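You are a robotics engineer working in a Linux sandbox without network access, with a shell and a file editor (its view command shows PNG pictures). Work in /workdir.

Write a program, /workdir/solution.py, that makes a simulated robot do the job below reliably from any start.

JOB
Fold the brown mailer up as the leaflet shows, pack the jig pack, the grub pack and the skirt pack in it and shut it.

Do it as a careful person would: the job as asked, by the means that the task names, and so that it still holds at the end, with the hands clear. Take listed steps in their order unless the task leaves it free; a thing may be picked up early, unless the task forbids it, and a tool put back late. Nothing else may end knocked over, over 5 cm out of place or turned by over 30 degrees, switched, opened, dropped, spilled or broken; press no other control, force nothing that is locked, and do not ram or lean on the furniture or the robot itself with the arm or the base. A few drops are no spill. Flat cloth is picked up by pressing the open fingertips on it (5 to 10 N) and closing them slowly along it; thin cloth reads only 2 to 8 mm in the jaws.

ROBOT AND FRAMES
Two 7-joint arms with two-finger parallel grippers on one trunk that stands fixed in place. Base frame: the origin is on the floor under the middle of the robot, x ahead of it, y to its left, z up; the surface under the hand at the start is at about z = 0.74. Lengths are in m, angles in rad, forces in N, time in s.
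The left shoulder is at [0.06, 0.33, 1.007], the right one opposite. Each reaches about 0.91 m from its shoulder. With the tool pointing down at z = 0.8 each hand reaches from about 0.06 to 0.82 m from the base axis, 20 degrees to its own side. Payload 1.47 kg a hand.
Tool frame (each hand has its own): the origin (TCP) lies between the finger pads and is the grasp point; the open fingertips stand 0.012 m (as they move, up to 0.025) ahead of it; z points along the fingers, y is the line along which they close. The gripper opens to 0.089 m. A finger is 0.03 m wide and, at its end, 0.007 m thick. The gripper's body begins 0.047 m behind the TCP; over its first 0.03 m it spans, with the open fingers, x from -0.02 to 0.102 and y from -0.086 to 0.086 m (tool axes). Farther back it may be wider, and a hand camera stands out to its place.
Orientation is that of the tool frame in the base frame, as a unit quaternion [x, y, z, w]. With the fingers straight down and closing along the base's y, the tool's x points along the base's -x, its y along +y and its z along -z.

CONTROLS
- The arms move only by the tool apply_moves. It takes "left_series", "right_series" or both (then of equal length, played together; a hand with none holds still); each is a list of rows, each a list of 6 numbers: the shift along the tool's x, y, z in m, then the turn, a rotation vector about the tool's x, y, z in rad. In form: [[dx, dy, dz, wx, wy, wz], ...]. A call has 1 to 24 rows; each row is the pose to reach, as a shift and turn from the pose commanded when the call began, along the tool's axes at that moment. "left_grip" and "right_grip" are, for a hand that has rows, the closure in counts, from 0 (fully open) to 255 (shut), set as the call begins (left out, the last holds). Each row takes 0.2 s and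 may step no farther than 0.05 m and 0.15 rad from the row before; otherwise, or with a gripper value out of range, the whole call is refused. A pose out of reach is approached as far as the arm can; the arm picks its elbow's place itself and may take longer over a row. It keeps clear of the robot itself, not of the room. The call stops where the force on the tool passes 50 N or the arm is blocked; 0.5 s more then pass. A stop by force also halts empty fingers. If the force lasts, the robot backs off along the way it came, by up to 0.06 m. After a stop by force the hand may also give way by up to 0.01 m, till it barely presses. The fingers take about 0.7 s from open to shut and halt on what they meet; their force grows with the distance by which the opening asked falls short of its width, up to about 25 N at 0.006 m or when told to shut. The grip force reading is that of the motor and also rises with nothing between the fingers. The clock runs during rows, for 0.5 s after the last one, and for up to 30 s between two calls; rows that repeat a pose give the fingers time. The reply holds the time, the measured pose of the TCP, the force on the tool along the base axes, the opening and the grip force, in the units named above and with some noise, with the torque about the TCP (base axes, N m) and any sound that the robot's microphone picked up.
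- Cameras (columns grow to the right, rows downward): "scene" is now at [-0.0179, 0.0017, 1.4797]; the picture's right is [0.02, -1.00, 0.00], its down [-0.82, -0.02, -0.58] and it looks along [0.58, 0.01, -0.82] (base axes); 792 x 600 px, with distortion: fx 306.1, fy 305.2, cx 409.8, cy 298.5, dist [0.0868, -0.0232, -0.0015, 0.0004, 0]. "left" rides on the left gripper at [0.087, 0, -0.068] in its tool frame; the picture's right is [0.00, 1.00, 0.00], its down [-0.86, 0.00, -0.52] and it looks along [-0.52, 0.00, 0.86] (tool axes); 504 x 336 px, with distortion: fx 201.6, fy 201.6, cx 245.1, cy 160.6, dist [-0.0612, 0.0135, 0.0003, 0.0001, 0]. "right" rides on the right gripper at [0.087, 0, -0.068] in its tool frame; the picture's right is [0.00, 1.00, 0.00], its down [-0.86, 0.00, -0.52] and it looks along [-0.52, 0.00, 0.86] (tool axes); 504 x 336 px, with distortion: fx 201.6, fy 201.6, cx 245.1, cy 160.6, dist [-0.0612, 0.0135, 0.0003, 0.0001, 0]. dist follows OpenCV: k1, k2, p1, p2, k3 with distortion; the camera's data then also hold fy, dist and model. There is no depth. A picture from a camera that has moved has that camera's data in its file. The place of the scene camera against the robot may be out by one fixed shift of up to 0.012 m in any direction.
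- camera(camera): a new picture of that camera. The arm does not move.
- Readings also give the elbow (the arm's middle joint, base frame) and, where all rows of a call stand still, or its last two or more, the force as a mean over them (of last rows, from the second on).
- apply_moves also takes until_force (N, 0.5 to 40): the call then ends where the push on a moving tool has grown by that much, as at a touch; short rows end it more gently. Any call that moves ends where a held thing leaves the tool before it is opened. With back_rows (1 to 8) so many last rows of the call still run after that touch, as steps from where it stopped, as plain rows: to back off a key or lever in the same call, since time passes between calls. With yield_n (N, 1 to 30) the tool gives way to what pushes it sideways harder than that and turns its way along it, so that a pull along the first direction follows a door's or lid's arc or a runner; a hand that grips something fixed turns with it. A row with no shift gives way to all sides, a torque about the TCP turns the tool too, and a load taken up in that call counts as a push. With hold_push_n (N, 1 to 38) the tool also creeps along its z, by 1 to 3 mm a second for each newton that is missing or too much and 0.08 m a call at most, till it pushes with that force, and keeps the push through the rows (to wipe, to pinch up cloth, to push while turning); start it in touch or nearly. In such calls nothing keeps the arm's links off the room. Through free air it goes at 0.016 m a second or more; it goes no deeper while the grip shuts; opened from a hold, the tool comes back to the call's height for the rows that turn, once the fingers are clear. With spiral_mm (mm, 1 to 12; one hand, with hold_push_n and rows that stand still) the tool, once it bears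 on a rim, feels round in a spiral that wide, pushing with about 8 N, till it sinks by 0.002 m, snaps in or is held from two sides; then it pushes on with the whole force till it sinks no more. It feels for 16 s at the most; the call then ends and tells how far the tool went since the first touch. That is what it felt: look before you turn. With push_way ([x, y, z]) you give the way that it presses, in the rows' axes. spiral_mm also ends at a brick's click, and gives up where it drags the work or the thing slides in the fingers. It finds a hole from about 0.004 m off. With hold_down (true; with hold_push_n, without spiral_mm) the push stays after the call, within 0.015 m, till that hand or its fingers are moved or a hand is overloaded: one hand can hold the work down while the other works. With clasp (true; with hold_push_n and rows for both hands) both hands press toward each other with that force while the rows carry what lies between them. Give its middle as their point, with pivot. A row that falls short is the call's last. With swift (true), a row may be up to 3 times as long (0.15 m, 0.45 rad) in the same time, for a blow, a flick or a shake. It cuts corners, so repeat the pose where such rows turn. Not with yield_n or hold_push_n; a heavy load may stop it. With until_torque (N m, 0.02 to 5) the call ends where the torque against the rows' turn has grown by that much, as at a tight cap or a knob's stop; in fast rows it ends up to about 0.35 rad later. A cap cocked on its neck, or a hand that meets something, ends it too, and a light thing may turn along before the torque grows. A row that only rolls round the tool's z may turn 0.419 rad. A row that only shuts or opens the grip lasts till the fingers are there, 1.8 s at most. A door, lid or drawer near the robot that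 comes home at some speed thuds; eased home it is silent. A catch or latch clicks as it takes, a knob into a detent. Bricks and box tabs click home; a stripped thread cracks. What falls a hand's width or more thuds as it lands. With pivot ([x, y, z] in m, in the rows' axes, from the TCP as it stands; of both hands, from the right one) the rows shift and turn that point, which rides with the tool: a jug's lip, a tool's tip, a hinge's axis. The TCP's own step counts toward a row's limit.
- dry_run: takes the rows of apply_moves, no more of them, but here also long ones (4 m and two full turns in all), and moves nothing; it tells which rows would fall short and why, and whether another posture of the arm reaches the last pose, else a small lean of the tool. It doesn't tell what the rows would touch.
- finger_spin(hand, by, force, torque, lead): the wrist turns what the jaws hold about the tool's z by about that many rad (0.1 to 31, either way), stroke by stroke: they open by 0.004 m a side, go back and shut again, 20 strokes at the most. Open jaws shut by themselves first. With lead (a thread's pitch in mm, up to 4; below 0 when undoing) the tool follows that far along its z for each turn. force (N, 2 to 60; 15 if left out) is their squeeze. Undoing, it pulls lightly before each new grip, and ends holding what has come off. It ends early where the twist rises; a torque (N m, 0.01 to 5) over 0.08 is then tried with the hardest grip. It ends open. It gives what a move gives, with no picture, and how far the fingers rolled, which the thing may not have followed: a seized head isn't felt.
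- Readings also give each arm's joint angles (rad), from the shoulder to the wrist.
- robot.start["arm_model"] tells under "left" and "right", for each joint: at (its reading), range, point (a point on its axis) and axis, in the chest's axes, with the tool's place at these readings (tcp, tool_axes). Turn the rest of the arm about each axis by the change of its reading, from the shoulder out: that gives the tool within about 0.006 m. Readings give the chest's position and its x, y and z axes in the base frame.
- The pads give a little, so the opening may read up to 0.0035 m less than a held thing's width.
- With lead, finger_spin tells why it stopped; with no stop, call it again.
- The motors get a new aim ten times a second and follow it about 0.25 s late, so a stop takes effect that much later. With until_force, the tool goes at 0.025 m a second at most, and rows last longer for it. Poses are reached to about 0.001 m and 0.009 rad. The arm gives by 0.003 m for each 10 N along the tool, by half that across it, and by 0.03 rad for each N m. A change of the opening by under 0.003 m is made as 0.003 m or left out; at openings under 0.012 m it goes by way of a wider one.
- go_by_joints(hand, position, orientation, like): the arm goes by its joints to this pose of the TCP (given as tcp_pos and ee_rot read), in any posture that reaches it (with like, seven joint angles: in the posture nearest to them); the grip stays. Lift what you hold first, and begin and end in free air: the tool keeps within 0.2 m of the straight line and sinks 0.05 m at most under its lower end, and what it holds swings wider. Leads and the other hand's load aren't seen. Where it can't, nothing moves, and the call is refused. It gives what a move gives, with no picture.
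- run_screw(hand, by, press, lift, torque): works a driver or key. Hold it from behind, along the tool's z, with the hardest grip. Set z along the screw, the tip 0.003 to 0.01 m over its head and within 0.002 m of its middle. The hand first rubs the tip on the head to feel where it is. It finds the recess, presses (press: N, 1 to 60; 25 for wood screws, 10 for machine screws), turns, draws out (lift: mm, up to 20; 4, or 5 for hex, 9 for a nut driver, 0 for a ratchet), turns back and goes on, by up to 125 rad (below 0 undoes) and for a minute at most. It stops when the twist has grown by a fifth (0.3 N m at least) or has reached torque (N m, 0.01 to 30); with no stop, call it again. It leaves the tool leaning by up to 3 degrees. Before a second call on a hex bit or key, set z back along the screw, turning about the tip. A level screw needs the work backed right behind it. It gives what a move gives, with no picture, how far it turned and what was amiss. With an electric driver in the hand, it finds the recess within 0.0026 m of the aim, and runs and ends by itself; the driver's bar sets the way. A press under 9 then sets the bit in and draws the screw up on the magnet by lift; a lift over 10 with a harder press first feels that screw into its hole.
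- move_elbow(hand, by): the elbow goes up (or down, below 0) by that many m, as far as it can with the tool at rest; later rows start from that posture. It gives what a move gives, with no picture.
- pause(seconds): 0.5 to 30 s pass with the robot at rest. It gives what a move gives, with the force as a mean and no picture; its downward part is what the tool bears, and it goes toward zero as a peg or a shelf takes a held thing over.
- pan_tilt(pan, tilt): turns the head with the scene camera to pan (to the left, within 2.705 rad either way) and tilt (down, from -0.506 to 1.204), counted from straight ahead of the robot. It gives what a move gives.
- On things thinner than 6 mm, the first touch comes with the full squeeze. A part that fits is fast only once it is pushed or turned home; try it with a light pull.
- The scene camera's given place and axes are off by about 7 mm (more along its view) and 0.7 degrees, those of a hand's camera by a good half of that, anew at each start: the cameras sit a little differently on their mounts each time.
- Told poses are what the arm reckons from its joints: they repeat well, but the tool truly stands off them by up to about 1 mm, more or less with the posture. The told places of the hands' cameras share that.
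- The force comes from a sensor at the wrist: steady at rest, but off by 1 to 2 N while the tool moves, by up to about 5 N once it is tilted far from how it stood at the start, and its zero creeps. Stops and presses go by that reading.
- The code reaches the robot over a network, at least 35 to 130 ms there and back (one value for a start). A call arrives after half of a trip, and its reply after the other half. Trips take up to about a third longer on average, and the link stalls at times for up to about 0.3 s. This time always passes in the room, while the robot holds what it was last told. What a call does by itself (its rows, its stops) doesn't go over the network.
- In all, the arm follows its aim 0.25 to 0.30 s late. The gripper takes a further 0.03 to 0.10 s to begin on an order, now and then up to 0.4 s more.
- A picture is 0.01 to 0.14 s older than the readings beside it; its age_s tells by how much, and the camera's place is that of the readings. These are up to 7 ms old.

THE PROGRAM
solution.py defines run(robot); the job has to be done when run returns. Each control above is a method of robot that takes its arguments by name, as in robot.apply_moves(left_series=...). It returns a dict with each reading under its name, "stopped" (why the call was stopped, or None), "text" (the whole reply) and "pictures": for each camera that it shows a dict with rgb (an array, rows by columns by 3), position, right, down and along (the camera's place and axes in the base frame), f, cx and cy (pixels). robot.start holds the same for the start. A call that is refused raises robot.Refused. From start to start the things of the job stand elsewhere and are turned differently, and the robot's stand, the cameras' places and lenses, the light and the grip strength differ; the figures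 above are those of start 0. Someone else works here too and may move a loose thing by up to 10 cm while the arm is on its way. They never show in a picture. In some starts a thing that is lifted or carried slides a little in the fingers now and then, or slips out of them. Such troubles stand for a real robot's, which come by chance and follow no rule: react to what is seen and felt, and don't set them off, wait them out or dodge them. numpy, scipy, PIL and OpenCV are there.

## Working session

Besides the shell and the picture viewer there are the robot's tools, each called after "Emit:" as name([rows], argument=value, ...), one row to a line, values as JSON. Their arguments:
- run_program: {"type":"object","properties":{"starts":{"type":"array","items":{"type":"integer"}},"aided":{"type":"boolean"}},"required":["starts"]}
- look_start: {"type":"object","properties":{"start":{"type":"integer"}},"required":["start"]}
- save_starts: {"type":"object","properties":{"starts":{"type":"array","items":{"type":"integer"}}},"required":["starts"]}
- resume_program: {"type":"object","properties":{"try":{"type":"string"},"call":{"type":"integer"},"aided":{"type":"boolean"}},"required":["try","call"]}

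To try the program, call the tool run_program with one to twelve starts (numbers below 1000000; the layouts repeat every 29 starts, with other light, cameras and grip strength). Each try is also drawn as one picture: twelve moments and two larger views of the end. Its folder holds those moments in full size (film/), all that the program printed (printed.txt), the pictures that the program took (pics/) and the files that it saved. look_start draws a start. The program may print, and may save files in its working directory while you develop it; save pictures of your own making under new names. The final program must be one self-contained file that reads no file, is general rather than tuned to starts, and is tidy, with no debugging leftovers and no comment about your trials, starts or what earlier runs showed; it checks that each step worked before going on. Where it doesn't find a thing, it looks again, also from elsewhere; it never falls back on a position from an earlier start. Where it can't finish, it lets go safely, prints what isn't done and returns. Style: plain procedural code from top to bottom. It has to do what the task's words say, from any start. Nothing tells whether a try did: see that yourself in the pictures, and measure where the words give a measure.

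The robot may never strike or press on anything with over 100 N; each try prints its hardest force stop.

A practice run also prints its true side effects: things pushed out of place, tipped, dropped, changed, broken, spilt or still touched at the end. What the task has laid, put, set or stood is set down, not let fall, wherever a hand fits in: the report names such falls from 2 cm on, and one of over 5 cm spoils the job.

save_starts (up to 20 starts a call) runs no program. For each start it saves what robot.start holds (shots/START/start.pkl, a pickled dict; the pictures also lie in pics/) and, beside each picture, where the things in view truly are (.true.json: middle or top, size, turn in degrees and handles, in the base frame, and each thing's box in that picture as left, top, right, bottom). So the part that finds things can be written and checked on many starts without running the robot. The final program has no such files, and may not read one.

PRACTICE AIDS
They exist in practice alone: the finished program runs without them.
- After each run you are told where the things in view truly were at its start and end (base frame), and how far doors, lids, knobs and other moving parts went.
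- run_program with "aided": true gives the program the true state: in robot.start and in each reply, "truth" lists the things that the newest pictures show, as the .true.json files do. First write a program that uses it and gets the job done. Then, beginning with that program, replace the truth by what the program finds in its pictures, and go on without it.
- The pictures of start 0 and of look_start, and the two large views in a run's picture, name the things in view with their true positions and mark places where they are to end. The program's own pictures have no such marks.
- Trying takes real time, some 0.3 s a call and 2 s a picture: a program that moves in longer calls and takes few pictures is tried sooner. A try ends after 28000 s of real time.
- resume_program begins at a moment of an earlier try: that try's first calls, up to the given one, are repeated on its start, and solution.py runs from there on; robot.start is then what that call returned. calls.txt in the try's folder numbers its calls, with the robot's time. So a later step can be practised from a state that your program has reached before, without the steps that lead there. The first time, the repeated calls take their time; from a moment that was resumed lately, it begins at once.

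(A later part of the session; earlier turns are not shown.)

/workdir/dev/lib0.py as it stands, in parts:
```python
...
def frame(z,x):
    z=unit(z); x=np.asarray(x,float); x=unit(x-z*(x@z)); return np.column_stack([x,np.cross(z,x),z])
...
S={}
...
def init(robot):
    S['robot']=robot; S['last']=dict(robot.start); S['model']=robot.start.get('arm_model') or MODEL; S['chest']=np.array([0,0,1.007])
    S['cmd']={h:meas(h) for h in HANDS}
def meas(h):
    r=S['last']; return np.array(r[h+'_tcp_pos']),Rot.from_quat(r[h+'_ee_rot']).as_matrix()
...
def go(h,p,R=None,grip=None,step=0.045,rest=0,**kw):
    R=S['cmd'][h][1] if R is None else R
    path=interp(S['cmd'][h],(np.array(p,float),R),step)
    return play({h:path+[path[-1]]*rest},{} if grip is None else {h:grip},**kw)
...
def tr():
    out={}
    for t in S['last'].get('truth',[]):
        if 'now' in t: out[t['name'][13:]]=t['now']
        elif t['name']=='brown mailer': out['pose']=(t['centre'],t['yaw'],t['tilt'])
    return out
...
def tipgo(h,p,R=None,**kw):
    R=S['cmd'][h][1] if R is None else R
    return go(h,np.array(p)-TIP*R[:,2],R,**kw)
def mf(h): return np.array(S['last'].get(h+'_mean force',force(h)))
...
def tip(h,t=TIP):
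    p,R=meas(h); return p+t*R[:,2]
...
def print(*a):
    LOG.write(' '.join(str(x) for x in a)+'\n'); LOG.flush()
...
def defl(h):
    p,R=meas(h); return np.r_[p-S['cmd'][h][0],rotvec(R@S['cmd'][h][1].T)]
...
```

Emit:
resume_program(try="runs/019_start1", call=29, aided=true)

```text
start 1: the program ran to its end; ended at 128 s after 49 calls; force stops 1, the hardest at 50 N; side effects: lure box is still touched; picture: runs/020_start1/film.png
truly, at the start (base frame, m): brown mailer middle [0.476, 0.17, 0.741], turned -90.0 degrees; jig pack middle [0.393, -0.323, 0.76], turned -45.0 degrees; brown mailer inside top [0.48, 0.17, 0.743], turned -90.0 degrees; grub pack middle [0.446, -0.263, 0.76], turned -42.0 degrees; skirt pack middle [0.499, -0.204, 0.76], turned -38.0 degrees; order board middle [0.446, -0.263, 0.746], turned -42.0 degrees; brown mailer front wall middle [0.373, 0.17, 0.741], turned to 0.0 degrees (shut 90.0, open 0.0); brown mailer right front ear middle [0.374, 0.035, 0.741], turned to -0.0 degrees (shut 90.0, open 0.0); brown mailer left front ear middle [0.374, 0.305, 0.741], turned to -0.0 degrees (shut 90.0, open 0.0); brown mailer back wall middle [0.579, 0.17, 0.741], turned to -0.0 degrees (shut 90.0, open 0.0); brown mailer right outer wall middle [0.476, 0.025, 0.741], turned to 0.0 degrees (shut 90.0, open 0.0); brown mailer left outer wall middle [0.476, 0.315, 0.741], turned to 0.0 degrees (shut 90.0, open 0.0); brown mailer right inner wall middle [0.476, -0.054, 0.741], turned to 0.0 degrees (shut 90.0, open 0.0); brown mailer right wall top middle [0.476, -0.015, 0.741], turned to 0.0 degrees (shut 90.0, open 0.0); brown mailer left wall top middle [0.476, 0.355, 0.741], turned to 0.0 degrees (shut 90.0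, open 0.0); brown mailer right back ear middle [0.578, 0.035, 0.741], turned to 0.0 degrees (shut 90.0, open 0.0)
truly, at the end (base frame, m): brown mailer middle [0.502, 0.17, 0.741], turned -93.0 degrees; jig pack middle [0.393, -0.323, 0.76], turned -45.0 degrees; brown mailer inside top [0.506, 0.17, 0.743], turned -93.0 degrees; grub pack middle [0.446, -0.263, 0.76], turned -42.0 degrees; skirt pack middle [0.499, -0.204, 0.76], turned -38.0 degrees; brown mailer front wall middle [0.402, 0.175, 0.756], turned to 23.0 degrees (shut 90.0, open 0.0); brown mailer back wall middle [0.605, 0.166, 0.741], turned to 0.0 degrees (shut 90.0, open 0.0); brown mailer left front ear middle [0.409, 0.31, 0.755], turned to -0.0 degrees (shut 90.0, open 0.0); brown mailer left outer wall middle [0.509, 0.315, 0.741], turned to 0.0 degrees (shut 90.0, open 0.0); brown mailer left back ear middle [0.61, 0.301, 0.742], turned to 0.0 degrees (shut 90.0, open 0.0); brown mailer right outer wall middle [0.496, 0.026, 0.741], turned to 0.0 degrees (shut 90.0, open 0.0); brown mailer right back ear middle [0.598, 0.031, 0.742], turned to 0.0 degrees (shut 90.0, open 0.0); brown mailer left wall top middle [0.51, 0.355, 0.741], turned to -0.0 degrees (shut 90.0, open 0.0); brown mailer right front ear middle [0.397, 0.04, 0.755], turned to -0.0 degrees (shut 90.0, open 0.0); brown mailer lid middle [0.707, 0.161, 0.741], turned to -0.0 degrees (shut 90.0, open 0.0); brown mailer right wall top middle [0.494, -0.014, 0.742], turned to 0.0 degrees (shut 90.0, open 0.0)
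truly, parts that move: brown mailer front wall turns from 90 (shut) to 0 (open) degrees: 0 at the start, 0 to 51 on the way, 23 at the end; brown mailer right front ear turns from 90 (shut) to 0 (open) degrees: -0 at the start, -0 to -0 on the way, -0 at the end; brown mailer left front ear turns from 90 (shut) to 0 (open) degrees: -0 at the start, -0 to -0 on the way, -0 at the end; brown mailer back wall turns from 90 (shut) to 0 (open) degrees: -0 at the start, -0 to 0.1 on the way, 0 at the end; brown mailer right outer wall turns from 90 (shut) to 0 (open) degrees: 0 at the start, 0 to 0.1 on the way, 0 at the end; brown mailer left outer wall turns from 90 (shut) to 0 (open) degrees: 0 at the start, 0 to 0 on the way, 0 at the end; brown mailer right inner wall turns from 90 (shut) to 0 (open) degrees: 0 at the start, 0 to 0 on the way, 0 at the end; brown mailer right wall top turns from 90 (shut) to 0 (open) degrees: 0 at the start, 0 to 0 on the way, 0 at the end
```

```bash
cd /workdir; cat $(ls -d runs/* | tail -1)/log.txt
```

```text
{'pose': ([0.479, 0.171, 0.741], -90.0, 0), 'back wall': 0.0, 'front wall': 25.3, 'left front ear': 0.0, 'left back ear': 0.0, 'left outer wall': 0.0, 'right back ear': 0.0, 'right outer wall': 0.0, 'lid': -0.0, 'left wall top': -0.0, 'right front ear': -0.0, 'right wall top': -0.0} [0.4088 0.2112 0.8052] [0.5185 0.1906 0.7503]
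   STOP stopped in row 4 (right hand): the force on the tool passed its limit at 50 N (the readings are from
 35 [-0.0633  0.      0.0373] [-11.14  -0.23   5.21] 30.5 M 0.086 ([0.48, 0.171, 0.741], -91.0, 0)
 50 [-0.066   0.      0.0323] [0.04 0.24 0.28] 26.1 M -0.02 ([0.481, 0.172, 0.741], -91.0, 0)
 60 [-0.066   0.      0.0323] [0.07 0.11 0.05] 26.1 M -0.006 ([0.481, 0.172, 0.741], -91.0, 0)
 70 [-0.066   0.      0.0323] [-0.07  0.2   0.03] 26.1 M 0.0 ([0.481, 0.172, 0.741], -91.0, 0)
      back 62 [-0.066   0.      0.0323] [-0.33  0.26 -0.21] 26.1 M 0.025 ([0.481, 0.172, 0.741], -91.0, 0)
      back 54 [-0.066   0.      0.0323] [ 0.15  0.18 -0.2 ] 26.1 M 0.008 ([0.481, 0.172, 0.741], -91.0, 0)
      back 46 [-0.066   0.      0.0323] [-0.21  0.21 -0.07] 26.1 M 0.011 ([0.481, 0.172, 0.741], -91.0, 0)
      back 38 [-0.066   0.      0.0323] [0.04 0.19 0.01] 26.1 M -0.002 ([0.481, 0.172, 0.741], -91.0, 0)
      back 30 [-0.0696  0.      0.0237] [0.   0.25 0.17] 18.8 M -0.012 ([0.481, 0.172, 0.741], -91.0, 0)
      back 20 [-0.0709  0.      0.0194] [-0.19  0.25  0.52] 15.3 M -0.033 ([0.481, 0.172, 0.741], -91.0, 0)
      back 10 [-0.0731  0.      0.0074] [0.73 0.16 1.16] 5.8 M -0.09 ([0.481, 0.172, 0.741], -91.0, 0)
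   free 5.8 5.8 [0.61 0.15 1.14]
 80 [-0.0677  0.      0.0287] [0.18 0.39 0.23] 23.0 M -0.021 ([0.502, 0.17, 0.741], -93.0, 0)
 90 [-0.0677  0.      0.0287] [-0.04  0.25 -0.3 ] 23.0 M 0.021 ([0.502, 0.17, 0.741], -93.0, 0)
      back 82 [-0.0677  0.      0.0287] [-0.24  0.05  0.1 ] 23.0 M 0.0 ([0.502, 0.17, 0.741], -93.0, 0)
      back 74 [-0.0677  0.      0.0287] [-0.21  0.17  0.22] 23.0 M -0.009 ([0.502, 0.17, 0.741], -93.0, 0)
      back 66 [-0.0677  0.      0.0287] [-0.17  0.62  0.2 ] 23.0 M -0.009 ([0.502, 0.17, 0.741], -93.0, 0)
      back 58 [-0.0677  0.      0.0287] [-0.19  0.26 -0.17] 23.0 M 0.017 ([0.502, 0.17, 0.741], -93.0, 0)
      back 50 [-0.0677  0.      0.0287] [-0.01  0.25  0.  ] 23.0 M 0.0 ([0.502, 0.17, 0.741], -93.0, 0)
      back 40 [-0.0677  0.      0.0287] [ 0.09 -0.06 -0.12] 23.0 M 0.006 ([0.502, 0.17, 0.741], -93.0, 0)
      back 30 [-0.0677  0.      0.0287] [0.   0.39 0.27] 23.0 M -0.018 ([0.502, 0.17, 0.741], -93.0, 0)
   free 23.0 23.0 [0.12 0.42 0.44]
 100 [0.008  0.0001 0.0534] [0.3  0.55 0.05] 23.0 M -0.016 ([0.502, 0.17, 0.741], -93.0, 0)
 110 [ 0.0169 -0.0009  0.0515] [0.23 0.28 0.26] 23.0 M -0.007 ([0.502, 0.17, 0.741], -93.0, 0)
 120 [ 0.0264 -0.0006  0.0473] [0.04 0.35 0.23] 23.0 M 0.004 ([0.502, 0.17, 0.741], -93.0, 0)
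      back 112 [ 0.0187 -0.0008  0.0509] [-0.17  0.37 -0.04] 23.0 M 0.008 ([0.502, 0.17, 0.741], -93.0, 0)
      back 104 [ 0.0117 -0.0003  0.053 ] [-0.16  0.23  0.21] 23.0 M 0.011 ([0.502, 0.17, 0.741], -93.0, 0)
      back 96 [ 0.0043 -0.0006  0.0543] [-0.02  0.42 -0.06] 23.0 M 0.001 ([0.502, 0.17, 0.741], -93.0, 0)
      back 88 [-0.0677  0.      0.0287] [-0.15  0.39  0.3 ] 23.0 M -0.016 ([0.502, 0.17, 0.741], -93.0, 0)
      back 80 [-0.0677  0.      0.0287] [-0.32  0.53 -0.02] 23.0 M 0.011 ([0.502, 0.17, 0.741], -93.0, 0)
      back 70 [-0.0677  0.      0.0287] [0.07 0.1  0.15] 23.0 M -0.012 ([0.502, 0.17, 0.741], -93.0, 0)
      back 60 [-0.0677  0.      0.0287] [-0.09  0.11  0.09] 23.0 M -0.004 ([0.502, 0.17, 0.741], -93.0, 0)
   free 23.0 23.0 [0.02 0.15 0.25]
 130 [ 0.034  -0.0007  0.0413] [ 0.21  0.36 -0.1 ] 23.0 M -0.012 ([0.502, 0.17, 0.741], -93.0, 0)
 140 [ 0.0403 -0.0004  0.0352] [-0.18  0.44 -0.04] 23.0 M 0.005 ([0.502, 0.17, 0.741], -93.0, 0)
      back 132 [ 0.0354 -0.0009  0.041 ] [-0.28  0.12 -0.09] 23.0 M 0.008 ([0.502, 0.17, 0.741], -93.0, 0)
      back 124 [ 0.0293 -0.0004  0.0452] [-0.33  0.5   0.36] 23.0 M 0.025 ([0.502, 0.17, 0.741], -93.0, 0)
      back 116 [ 0.0226 -0.0005  0.0489] [-0.29  0.37  0.23] 23.0 M 0.019 ([0.502, 0.17, 0.741], -93.0, 0)
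      back 108 [0.0151 0.0001 0.052 ] [-0.15  0.19  0.37] 23.0 M 0.013 ([0.502, 0.17, 0.741], -93.0, 0)
      back 100 [ 0.0083 -0.0005  0.0539] [0.11 0.37 0.07] 23.0 M -0.005 ([0.502, 0.17, 0.741], -93.0, 0)
      back 90 [-0.0677  0.      0.0287] [-0.07  0.33  0.21] 23.0 M -0.012 ([0.502, 0.17, 0.741], -93.0, 0)
      back 80 [-0.0677  0.      0.0287] [-0.25  0.29  0.11] 23.0 M -0.0 ([0.502, 0.17, 0.741], -93.0, 0)
   free 23.0 23.0 [0.05 0.42 0.01]
{'pose': ([0.502, 0.17, 0.741], -93.0, 0), 'front wall': 23.0, 'back wall': 0.0, 'left front ear': -0.0, 'left outer wall': 0.0, 'left back ear': 0.0, 'right outer wall': 0.0, 'right back ear': 0.0, 'left wall top': -0.0, 'right front ear': -0.0, 'lid': -0.0, 'right wall top': 0.0}
real 155.28055548667908 128.3
```

View /workdir/runs/020_start1/film.png

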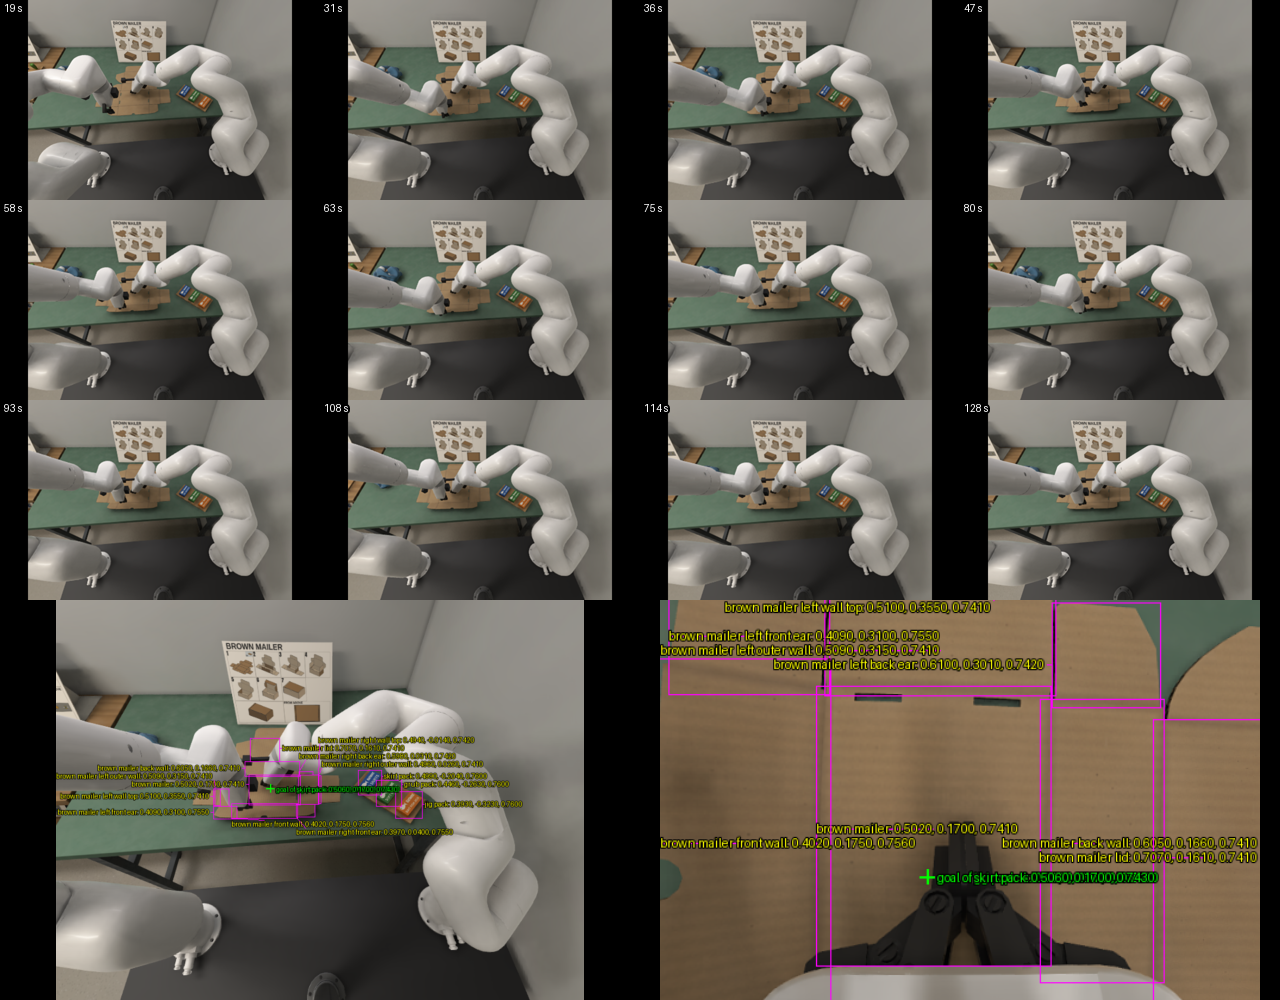

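```bash
cd /workdir; ls runs/020_start1 runs/020_start1/film; cat runs/020_start1/printed.txt | head; head -40 runs/020_start1/calls.txt | tail -14
```

```text
runs/020_start1:
calls.txt
film
film.png
log.txt
pics
printed.txt
solution.py

runs/020_start1/film:
00_19s.png
01_31s.png
02_36s.png
03_47s.png
04_58s.png
05_63s.png
06_75s.png
07_80s.png
08_93s.png
09_108s.png
10_114s.png
11_128s.png
27 43.2 s apply_moves
28 45.3 s apply_moves
29 47.3 s apply_moves
30 47.4 s camera
31 48.5 s pause
32 49.4 s apply_moves
33 50.6 s apply_moves
34 51.5 s apply_moves
35 52.8 s apply_moves
36 54.2 s apply_moves
37 55.5 s apply_moves
38 56.7 s apply_moves
39 58.0 s apply_moves
40 59.2 s apply_moves
```

```bash
cd /workdir; cat > dev/exp.py <<'EOF'
def run(robot):
    init(robot); t0=time.time()
    robot.camera(camera='scene'); S['last']=robot.pause(seconds=0.5)
    S['cmd']['left']=(meas('left')[0]+[0.003,0,-0.001],meas('left')[1])
    print(tr(),tip('left'),tip('right'),mf('left'))
    v=0.04
    Rl=frame([0.10,0,-1],[0,1,0])
    C=np.r_[tr()['pose'][0][:2],0.74]
    H=C+[-0.0665,v,0.0015]
    def off(w): return -0.023*Rl[:,2]+Rl[:,1]*w/2*np.sign(Rl[0,1])
    def pos(th,r=0.058):
        t=np.radians(th)
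        if th>=85: return H+r*np.array([-np.cos(t),0,np.sin(t)])+[-0.0015,0,0]
        return H+np.array([-0.0735*np.cos(t)-0.0015,0,0.0735*np.sin(t)-0.012])
    W=[0.0544]
    def to(th,tag='',g=None):
        go('left',pos(th)+off(W[0]),Rl,step=0.006,rest=2,grip=g); a=tr().get('front wall'); f=mf('left'); t=np.radians(a)
        q=meas('left')[0]-off(W[0])-H
        if a<=85: q=0.0735*np.array([-np.cos(t),0,np.sin(t)])
        print(tag,th,q,f,a,'M',round(q[0]*f[2]-q[2]*f[0],3),tr().get('pose'),mf('right')); return a
    def back(th):
        for d in (6,12,20,28,36,44,52,60,70):
            if to(th-d,'      back')>th-d+5 or abs(mf('left')[0])<0.4: break
        a=tr().get('front wall'); S['last']=robot.pause(seconds=3); print('   free',a,tr().get('front wall'),mf('left'))
    go('left',meas('left')[0]+[0.003,0,-0.001]+[0.009,0,0.009],step=0.004,rest=1); print(tr().get('front wall'),mf('left'))
    to(56); to(62); to(68)
    W[0]=0.0257; to(68,g=180)
    for th in (75,90,100,110,120,130,140):
        if to(th)<th-25: break
        if th in (90,120,140): back(th)
    S['last']=robot.pause(seconds=10); print(tr())
    print('real',time.time()-t0,S['last']['time_s'])
EOF
cat dev/lib0.py dev/exp.py > solution.py
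```

```text
(no output)
```

Emit:
resume_program(try="runs/019_start1", call=27, aided=true)

```text
start 1: the program ran to its end; ended at 84 s after 19 calls; force stops 0; side effects: lure box is still touched; picture: runs/021_start1/film.png
truly, at the start (base frame, m): brown mailer middle [0.476, 0.17, 0.741], turned -90.0 degrees; jig pack middle [0.393, -0.323, 0.76], turned -45.0 degrees; brown mailer inside top [0.48, 0.17, 0.743], turned -90.0 degrees; grub pack middle [0.446, -0.263, 0.76], turned -42.0 degrees; skirt pack middle [0.499, -0.204, 0.76], turned -38.0 degrees; order board middle [0.446, -0.263, 0.746], turned -42.0 degrees; brown mailer front wall middle [0.373, 0.17, 0.741], turned to 0.0 degrees (shut 90.0, open 0.0); brown mailer right front ear middle [0.374, 0.035, 0.741], turned to -0.0 degrees (shut 90.0, open 0.0); brown mailer left front ear middle [0.374, 0.305, 0.741], turned to -0.0 degrees (shut 90.0, open 0.0); brown mailer back wall middle [0.579, 0.17, 0.741], turned to -0.0 degrees (shut 90.0, open 0.0); brown mailer right outer wall middle [0.476, 0.025, 0.741], turned to 0.0 degrees (shut 90.0, open 0.0); brown mailer left outer wall middle [0.476, 0.315, 0.741], turned to 0.0 degrees (shut 90.0, open 0.0); brown mailer right inner wall middle [0.476, -0.054, 0.741], turned to 0.0 degrees (shut 90.0, open 0.0); brown mailer right wall top middle [0.476, -0.015, 0.741], turned to 0.0 degrees (shut 90.0, open 0.0); brown mailer left wall top middle [0.476, 0.355, 0.741], turned to 0.0 degrees (shut 90.0, open 0.0); brown mailer right back ear middle [0.578, 0.035, 0.741], turned to 0.0 degrees (shut 90.0, open 0.0)
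truly, at the end (base frame, m): brown mailer middle [0.479, 0.171, 0.741], turned -90.0 degrees; jig pack middle [0.393, -0.323, 0.76], turned -45.0 degrees; brown mailer inside top [0.483, 0.171, 0.743], turned -90.0 degrees; grub pack middle [0.446, -0.263, 0.76], turned -42.0 degrees; skirt pack middle [0.499, -0.204, 0.76], turned -38.0 degrees; brown mailer back wall middle [0.582, 0.171, 0.741], turned to 0.0 degrees (shut 90.0, open 0.0); brown mailer front wall middle [0.396, 0.172, 0.774], turned to 63.1 degrees (shut 90.0, open 0.0); brown mailer left front ear middle [0.397, 0.307, 0.773], turned to 0.0 degrees (shut 90.0, open 0.0); brown mailer left outer wall middle [0.48, 0.316, 0.742], turned to 0.0 degrees (shut 90.0, open 0.0); brown mailer left back ear middle [0.581, 0.306, 0.742], turned to 0.0 degrees (shut 90.0, open 0.0); brown mailer right back ear middle [0.58, 0.036, 0.742], turned to 0.0 degrees (shut 90.0, open 0.0); brown mailer right outer wall middle [0.478, 0.026, 0.742], turned to 0.0 degrees (shut 90.0, open 0.0); brown mailer left wall top middle [0.48, 0.356, 0.742], turned to -0.0 degrees (shut 90.0, open 0.0); brown mailer lid middle [0.683, 0.17, 0.741], turned to -0.0 degrees (shut 90.0, open 0.0); brown mailer right front ear middle [0.396, 0.037, 0.773], turned to -0.0 degrees (shut 90.0, open 0.0); brown mailer right wall top middle [0.478, -0.014, 0.742], turned to -0.0 degrees (shut 90.0, open 0.0)
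truly, parts that move: brown mailer front wall turns from 90 (shut) to 0 (open) degrees: 0 at the start, 0 to 114.5 on the way, 63.1 at the end; brown mailer right front ear turns from 90 (shut) to 0 (open) degrees: -0 at the start, -0 to -0 on the way, -0 at the end; brown mailer left front ear turns from 90 (shut) to 0 (open) degrees: -0 at the start, -0 to -0 on the way, 0 at the end; brown mailer back wall turns from 90 (shut) to 0 (open) degrees: -0 at the start, -0 to 0.1 on the way, 0 at the end; brown mailer right outer wall turns from 90 (shut) to 0 (open) degrees: 0 at the start, 0 to 0 on the way, 0 at the end; brown mailer left outer wall turns from 90 (shut) to 0 (open) degrees: 0 at the start, 0 to 0 on the way, 0 at the end; brown mailer right inner wall turns from 90 (shut) to 0 (open) degrees: 0 at the start, 0 to 0 on the way, 0 at the end; brown mailer right wall top turns from 90 (shut) to 0 (open) degrees: 0 at the start, 0 to 0 on the way, -0 at the end
```

```bash
cd /workdir; cat $(ls -d runs/* | tail -1)/log.txt
```

```text
{'pose': ([0.479, 0.171, 0.741], -90.0, 0), 'front wall': 39.3, 'back wall': 0.0, 'left front ear': 0.0, 'left back ear': 0.0, 'left outer wall': 0.0, 'right back ear': 0.0, 'right outer wall': 0.0, 'lid': -0.0, 'right front ear': 0.0, 'left wall top': -0.0, 'right wall top': -0.0} [0.3848 0.2121 0.787 ] [0.5185 0.1906 0.7503] [-7.66  2.96  1.44]
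50.4 [-7.6  2.   3.2]
 56 [-0.0484  0.      0.0553] [-10.49   4.21   7.31] 48.8 M 0.226 ([0.479, 0.171, 0.741], -90.0, 0) [ 2.3   1.25 20.16]
 62 [-0.0417  0.      0.0605] [-11.74   5.85  10.32] 55.4 M 0.28 ([0.479, 0.171, 0.741], -90.0, 0) [ 2.53  1.31 20.03]
 68 [-0.0328  0.      0.0658] [-9.74  6.12 11.62] 63.5 M 0.26 ([0.479, 0.171, 0.741], -90.0, 0) [ 2.5   1.28 20.08]
 68 [-0.0318  0.      0.0663] [-12.18   8.49  20.78] 64.4 M 0.147 ([0.479, 0.171, 0.741], -90.0, 0) [ 2.75  1.37 19.88]
 75 [-0.0222  0.      0.0701] [-10.68   8.09  21.31] 72.4 M 0.275 ([0.479, 0.171, 0.741], -90.0, 0) [ 2.71  1.27 19.95]
 90 [ 0.0006 -0.0007  0.0644] [-1.9  -0.11  4.2 ] 98.4 M 0.125 ([0.479, 0.171, 0.741], -90.0, 0) [ 2.21  0.94 20.43]
      back 84 [-0.0064 -0.0008  0.0665] [-2.26  0.35  4.71] 91.8 M 0.12 ([0.479, 0.171, 0.741], -90.0, 0) [ 2.2   0.93 20.47]
   free 91.8 91.7 [-2.15  0.47  4.92]
 100 [ 0.0115 -0.0012  0.0644] [-1.5   0.16  6.34] 97.1 M 0.17 ([0.479, 0.171, 0.741], -90.0, 0) [ 2.28  0.97 20.47]
 110 [ 0.0214 -0.0013  0.0615] [-1.1   0.23  6.15] 105.8 M 0.199 ([0.479, 0.171, 0.741], -90.0, 0) [ 2.25  0.95 20.49]
 120 [ 0.0291 -0.0014  0.056 ] [-4.6  -0.37  5.72] 114.5 M 0.424 ([0.479, 0.171, 0.741], -90.0, 0) [ 3.99  1.94 20.19]
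      back 114 [ 0.025  -0.0012  0.0589] [-1.07 -0.96  4.16] 109.7 M 0.167 ([0.479, 0.171, 0.741], -90.0, 0) [ 2.41  0.82 20.49]
      back 108 [ 0.02   -0.0013  0.0618] [-0.38  1.09  5.22] 104.4 M 0.128 ([0.479, 0.171, 0.741], -90.0, 0) [ 2.28  0.67 20.45]
   free 104.4 104.4 [-0.32  1.12  5.36]
 130 [-0.0329  0.      0.0657] [-6.26 -0.74  1.68] 63.4 M 0.356 ([0.479, 0.171, 0.741], -90.0, 0) [ 4.67  2.41 19.78]
{'pose': ([0.479, 0.171, 0.741], -90.0, 0), 'back wall': 0.0, 'front wall': 63.1, 'left front ear': 0.0, 'left outer wall': 0.0, 'left back ear': 0.0, 'right back ear': 0.0, 'right outer wall': 0.0, 'left wall top': -0.0, 'lid': -0.0, 'right front ear': -0.0, 'right wall top': -0.0}
real 49.17349600791931 83.9
```

View /workdir/runs/021_start1/film.png

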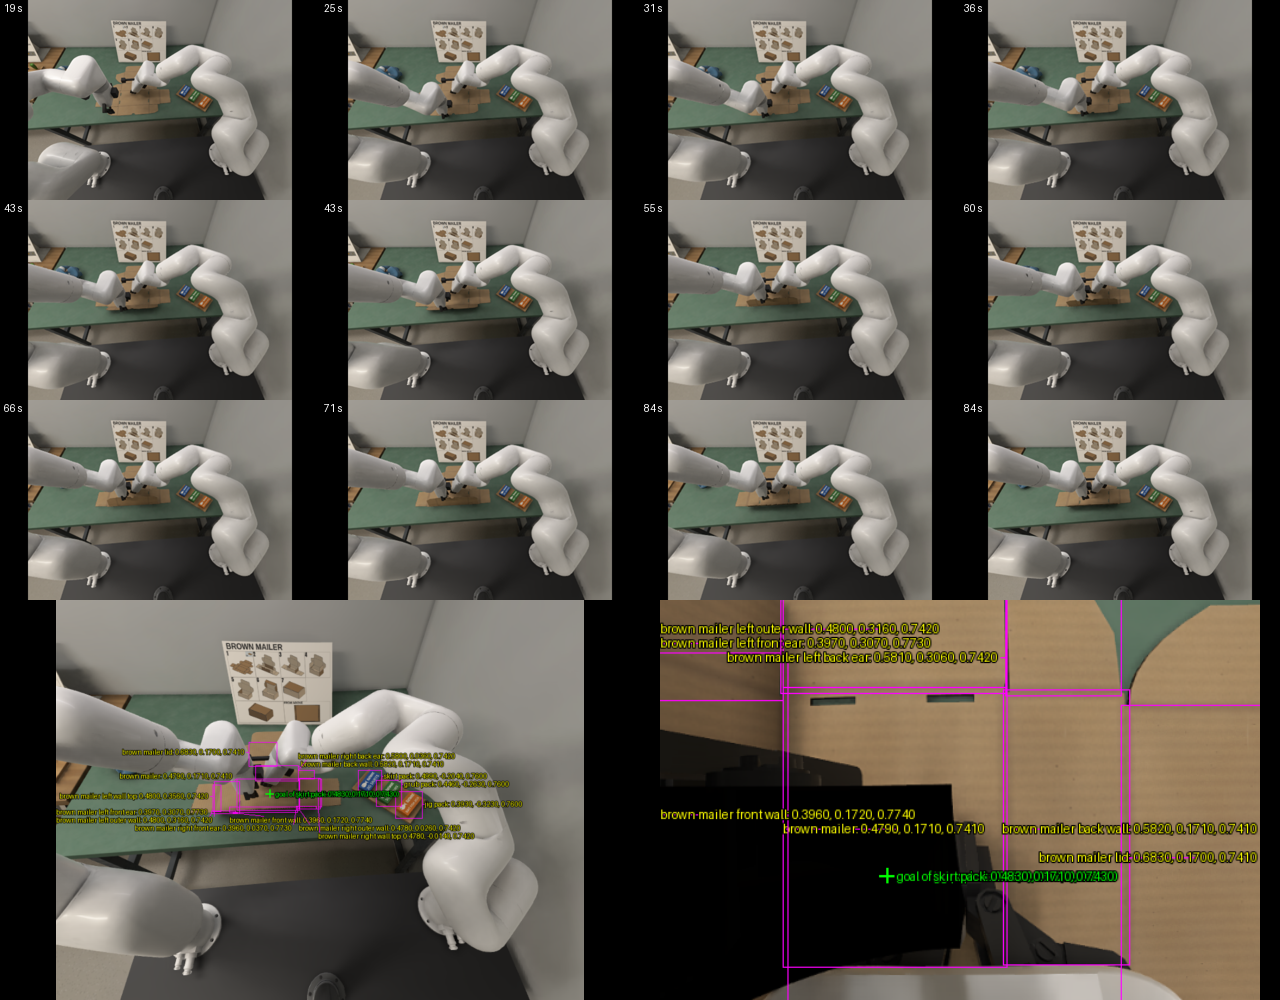

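```bash
cd /workdir; ls runs/021_start1/film; tail -22 runs/021_start1/calls.txt; python -c "
from PIL import Image
import glob
fs=sorted(glob.glob('runs/021_start1/film/*.png'))[5:11]
print(Image.open(fs[0]).size)
W=Image.new('RGB',(600*3,500*2))
for i,f in enumerate(fs): W.paste(Image.open(f).crop((260,220,440,370)).resize((600,500),Image.LANCZOS),(600*(i%3),500*(i//3)))
W.save('dev/m0.png'); print(fs)"
```

```text
00_19s.png
01_25s.png
02_31s.png
03_36s.png
04_43s.png
05_43s.png
06_55s.png
07_60s.png
08_66s.png
09_71s.png
10_84s.png
11_84s.png
25 39.5 s apply_moves
26 41.2 s apply_moves
27 43.2 s apply_moves
28 43.3 s camera
29 44.4 s pause
30 46.1 s apply_moves
31 47.4 s apply_moves
32 48.8 s apply_moves
33 50.2 s apply_moves
34 51.9 s apply_moves
35 53.4 s apply_moves
36 55.2 s apply_moves
37 56.6 s apply_moves
38 60.2 s pause
39 62.1 s apply_moves
40 63.5 s apply_moves
41 65.0 s apply_moves
42 66.4 s apply_moves
43 67.9 s apply_moves
44 71.5 s pause
45 73.3 s apply_moves
46 83.9 s pause
(640, 400)
['runs/021_start1/film/05_43s.png', 'runs/021_start1/film/06_55s.png', 'runs/021_start1/film/07_60s.png', 'runs/021_start1/film/08_66s.png', 'runs/021_start1/film/09_71s.png', 'runs/021_start1/film/10_84s.png']
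```

View /workdir/dev/m0.png

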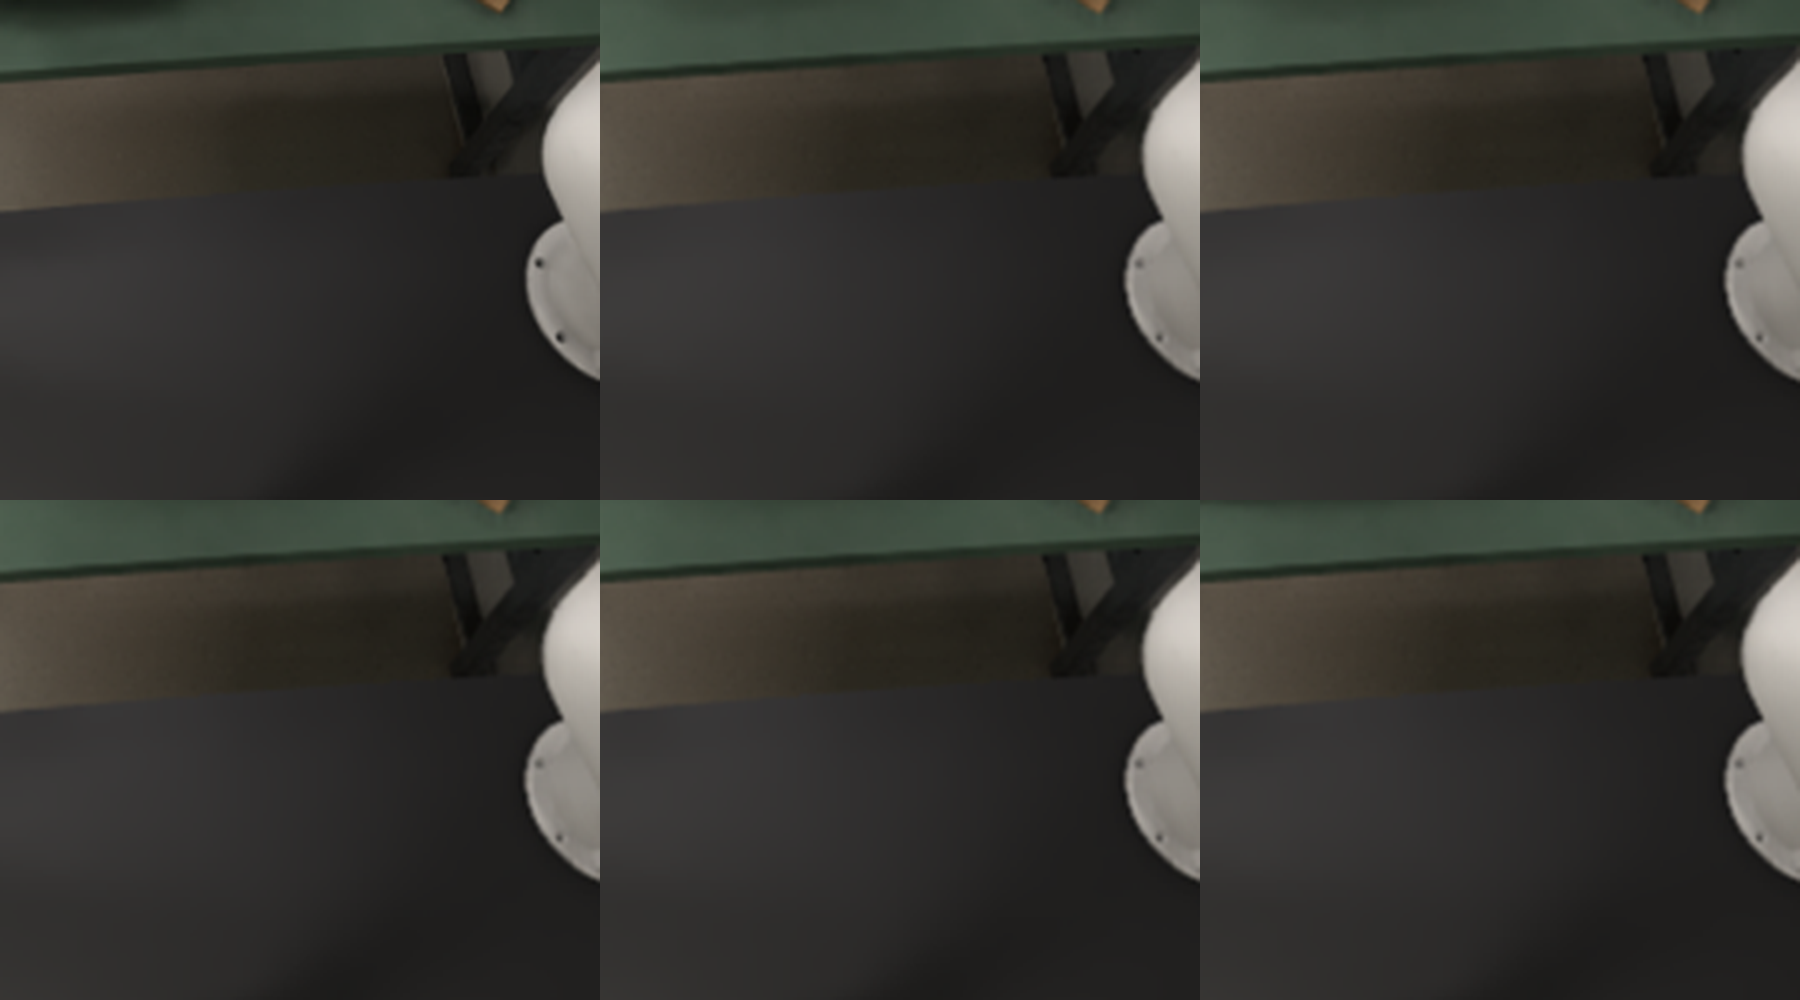

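```bash
cd /workdir; cat > dev/exp.py <<'EOF'
def run(robot):
    init(robot); t0=time.time()
    robot.camera(camera='left');robot.camera(camera='right');robot.camera(camera='scene'); S['last']=robot.pause(seconds=0.5)
    print(tr(),meas('left'),mf('left'),S['last']['left_width'])
    C=np.r_[tr()['pose'][0][:2],0.74]
    v=0.075
    H=C+[-0.0665,v,0.0015]
    go('left',meas('left')[0]+[-0.02,0,0.005],step=0.005,rest=2); print(tr().get('front wall'),mf('left'))
    go('left',meas('left')[0]+[-0.02,0,0.0],step=0.005,rest=2); print(tr().get('front wall'),mf('left'))
    go('left',meas('left')[0]+[-0.02,0,0.02],step=0.01,rest=2); print(tr().get('front wall'),mf('left'),defl('left'))
    S['cmd']['left']=meas('left')
    Rl=frame([0.45,-0.35,-0.85],[0,1,0])
    tipgo('left',H+[-0.085,0,0.085],Rl,grip=255)
    tipgo('left',H+[-0.085,0,0.03],Rl); print(tr().get('front wall'),mf('left'),defl('left'))
    def pos(th,r=0.055):
        t=np.radians(th); return H+r*np.array([-np.cos(t),0,np.sin(t)])+0.008*np.array([-np.sin(t),0,-np.cos(t)])
    def to(th,tag=''):
        tipgo('left',pos(th),step=0.008,rest=2); a=tr().get('front wall'); f=mf('left')
        q=tip('left')-H
        print(tag,th,q,f,a,'M',round(q[0]*f[2]-q[2]*f[0],3),tr().get('pose'),mf('right')); return a
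    def back(th):
        for d in (6,12,20,28,36,44,52,60,70,80):
            to(th-d,'      back')
            if np.linalg.norm(mf('left'))<0.5: break
        a=tr().get('front wall'); S['last']=robot.pause(seconds=3); print('   free',a,tr().get('front wall'),mf('left'))
    for th in (50,60,70,80,90,100,110,120,130,140,150):
        if to(th)<th-25: break
        if th in (110,130,150): back(th)
    S['last']=robot.pause(seconds=10); print(tr())
    print('real',time.time()-t0,S['last']['time_s'])
EOF
cat dev/lib0.py dev/exp.py > solution.py
```

```text
(no output)
```

Emit:
resume_program(try="runs/021_start1", call=37, aided=true)

```text
start 1: the program ran to its end; ended at 148 s after 54 calls; force stops 1, the hardest at 50 N; side effects: lure box is still touched; picture: runs/022_start1/film.png
truly, at the start (base frame, m): brown mailer middle [0.476, 0.17, 0.741], turned -90.0 degrees; jig pack middle [0.393, -0.323, 0.76], turned -45.0 degrees; brown mailer inside top [0.48, 0.17, 0.743], turned -90.0 degrees; grub pack middle [0.446, -0.263, 0.76], turned -42.0 degrees; skirt pack middle [0.499, -0.204, 0.76], turned -38.0 degrees; order board middle [0.446, -0.263, 0.746], turned -42.0 degrees; brown mailer front wall middle [0.373, 0.17, 0.741], turned to 0.0 degrees (shut 90.0, open 0.0); brown mailer right front ear middle [0.374, 0.035, 0.741], turned to -0.0 degrees (shut 90.0, open 0.0); brown mailer left front ear middle [0.374, 0.305, 0.741], turned to -0.0 degrees (shut 90.0, open 0.0); brown mailer back wall middle [0.579, 0.17, 0.741], turned to -0.0 degrees (shut 90.0, open 0.0); brown mailer right outer wall middle [0.476, 0.025, 0.741], turned to 0.0 degrees (shut 90.0, open 0.0); brown mailer left outer wall middle [0.476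, 0.315, 0.741], turned to 0.0 degrees (shut 90.0, open 0.0); brown mailer right inner wall middle [0.476, -0.054, 0.741], turned to 0.0 degrees (shut 90.0, open 0.0); brown mailer right wall top middle [0.476, -0.015, 0.741], turned to 0.0 degrees (shut 90.0, open 0.0); brown mailer left wall top middle [0.476, 0.355, 0.741], turned to 0.0 degrees (shut 90.0, open 0.0); brown mailer right back ear middle [0.578, 0.035, 0.741], turned to 0.0 degrees (shut 90.0, open 0.0)
truly, at the end (base frame, m): brown mailer middle [0.485, 0.171, 0.741], turned -92.0 degrees; jig pack middle [0.393, -0.323, 0.76], turned -45.0 degrees; brown mailer inside top [0.489, 0.171, 0.743], turned -92.0 degrees; grub pack middle [0.446, -0.263, 0.76], turned -42.0 degrees; skirt pack middle [0.499, -0.204, 0.76], turned -38.0 degrees; brown mailer left front ear middle [0.415, 0.308, 0.776], turned to -1.1 degrees (shut 90.0, open 0.0); brown mailer back wall middle [0.588, 0.167, 0.742], turned to 0.0 degrees (shut 90.0, open 0.0); brown mailer front wall middle [0.411, 0.173, 0.777], turned to 78.3 degrees (shut 90.0, open 0.0); brown mailer left outer wall middle [0.489, 0.316, 0.742], turned to 0.1 degrees (shut 90.0, open 0.0); brown mailer left back ear middle [0.591, 0.302, 0.742], turned to 0.0 degrees (shut 90.0, open 0.0); brown mailer right outer wall middle [0.48, 0.026, 0.742], turned to 0.0 degrees (shut 90.0, open 0.0); brown mailer right back ear middle [0.582, 0.032, 0.742], turned to 0.0 degrees (shut 90.0, open 0.0); brown mailer left wall top middle [0.491, 0.355, 0.742], turned to -0.1 degrees (shut 90.0, open 0.0); brown mailer lid middle [0.689, 0.164, 0.742], turned to -0.0 degrees (shut 90.0, open 0.0); brown mailer right front ear middle [0.406, 0.038, 0.776],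 turned to -1.1 degrees (shut 90.0, open 0.0); brown mailer left inner wall middle [0.492, 0.395, 0.742], turned to -0.0 degrees (shut 90.0, open 0.0)
truly, parts that move: brown mailer front wall turns from 90 (shut) to 0 (open) degrees: 0 at the start, 0 to 141.3 on the way, 78.3 at the end; brown mailer right front ear turns from 90 (shut) to 0 (open) degrees: -0 at the start, -12.7 to -0 on the way, -1.1 at the end; brown mailer left front ear turns from 90 (shut) to 0 (open) degrees: -0 at the start, -12.7 to -0 on the way, -1.1 at the end; brown mailer back wall turns from 90 (shut) to 0 (open) degrees: -0 at the start, -0 to 0.1 on the way, 0 at the end; brown mailer right outer wall turns from 90 (shut) to 0 (open) degrees: 0 at the start, 0 to 0.1 on the way, 0 at the end; brown mailer left outer wall turns from 90 (shut) to 0 (open) degrees: 0 at the start, 0 to 0.2 on the way, 0.1 at the end; brown mailer right inner wall turns from 90 (shut) to 0 (open) degrees: 0 at the start, 0 to 0 on the way, 0 at the end; brown mailer right wall top turns from 90 (shut) to 0 (open) degrees: 0 at the start, 0 to 0 on the way, -0 at the end
```

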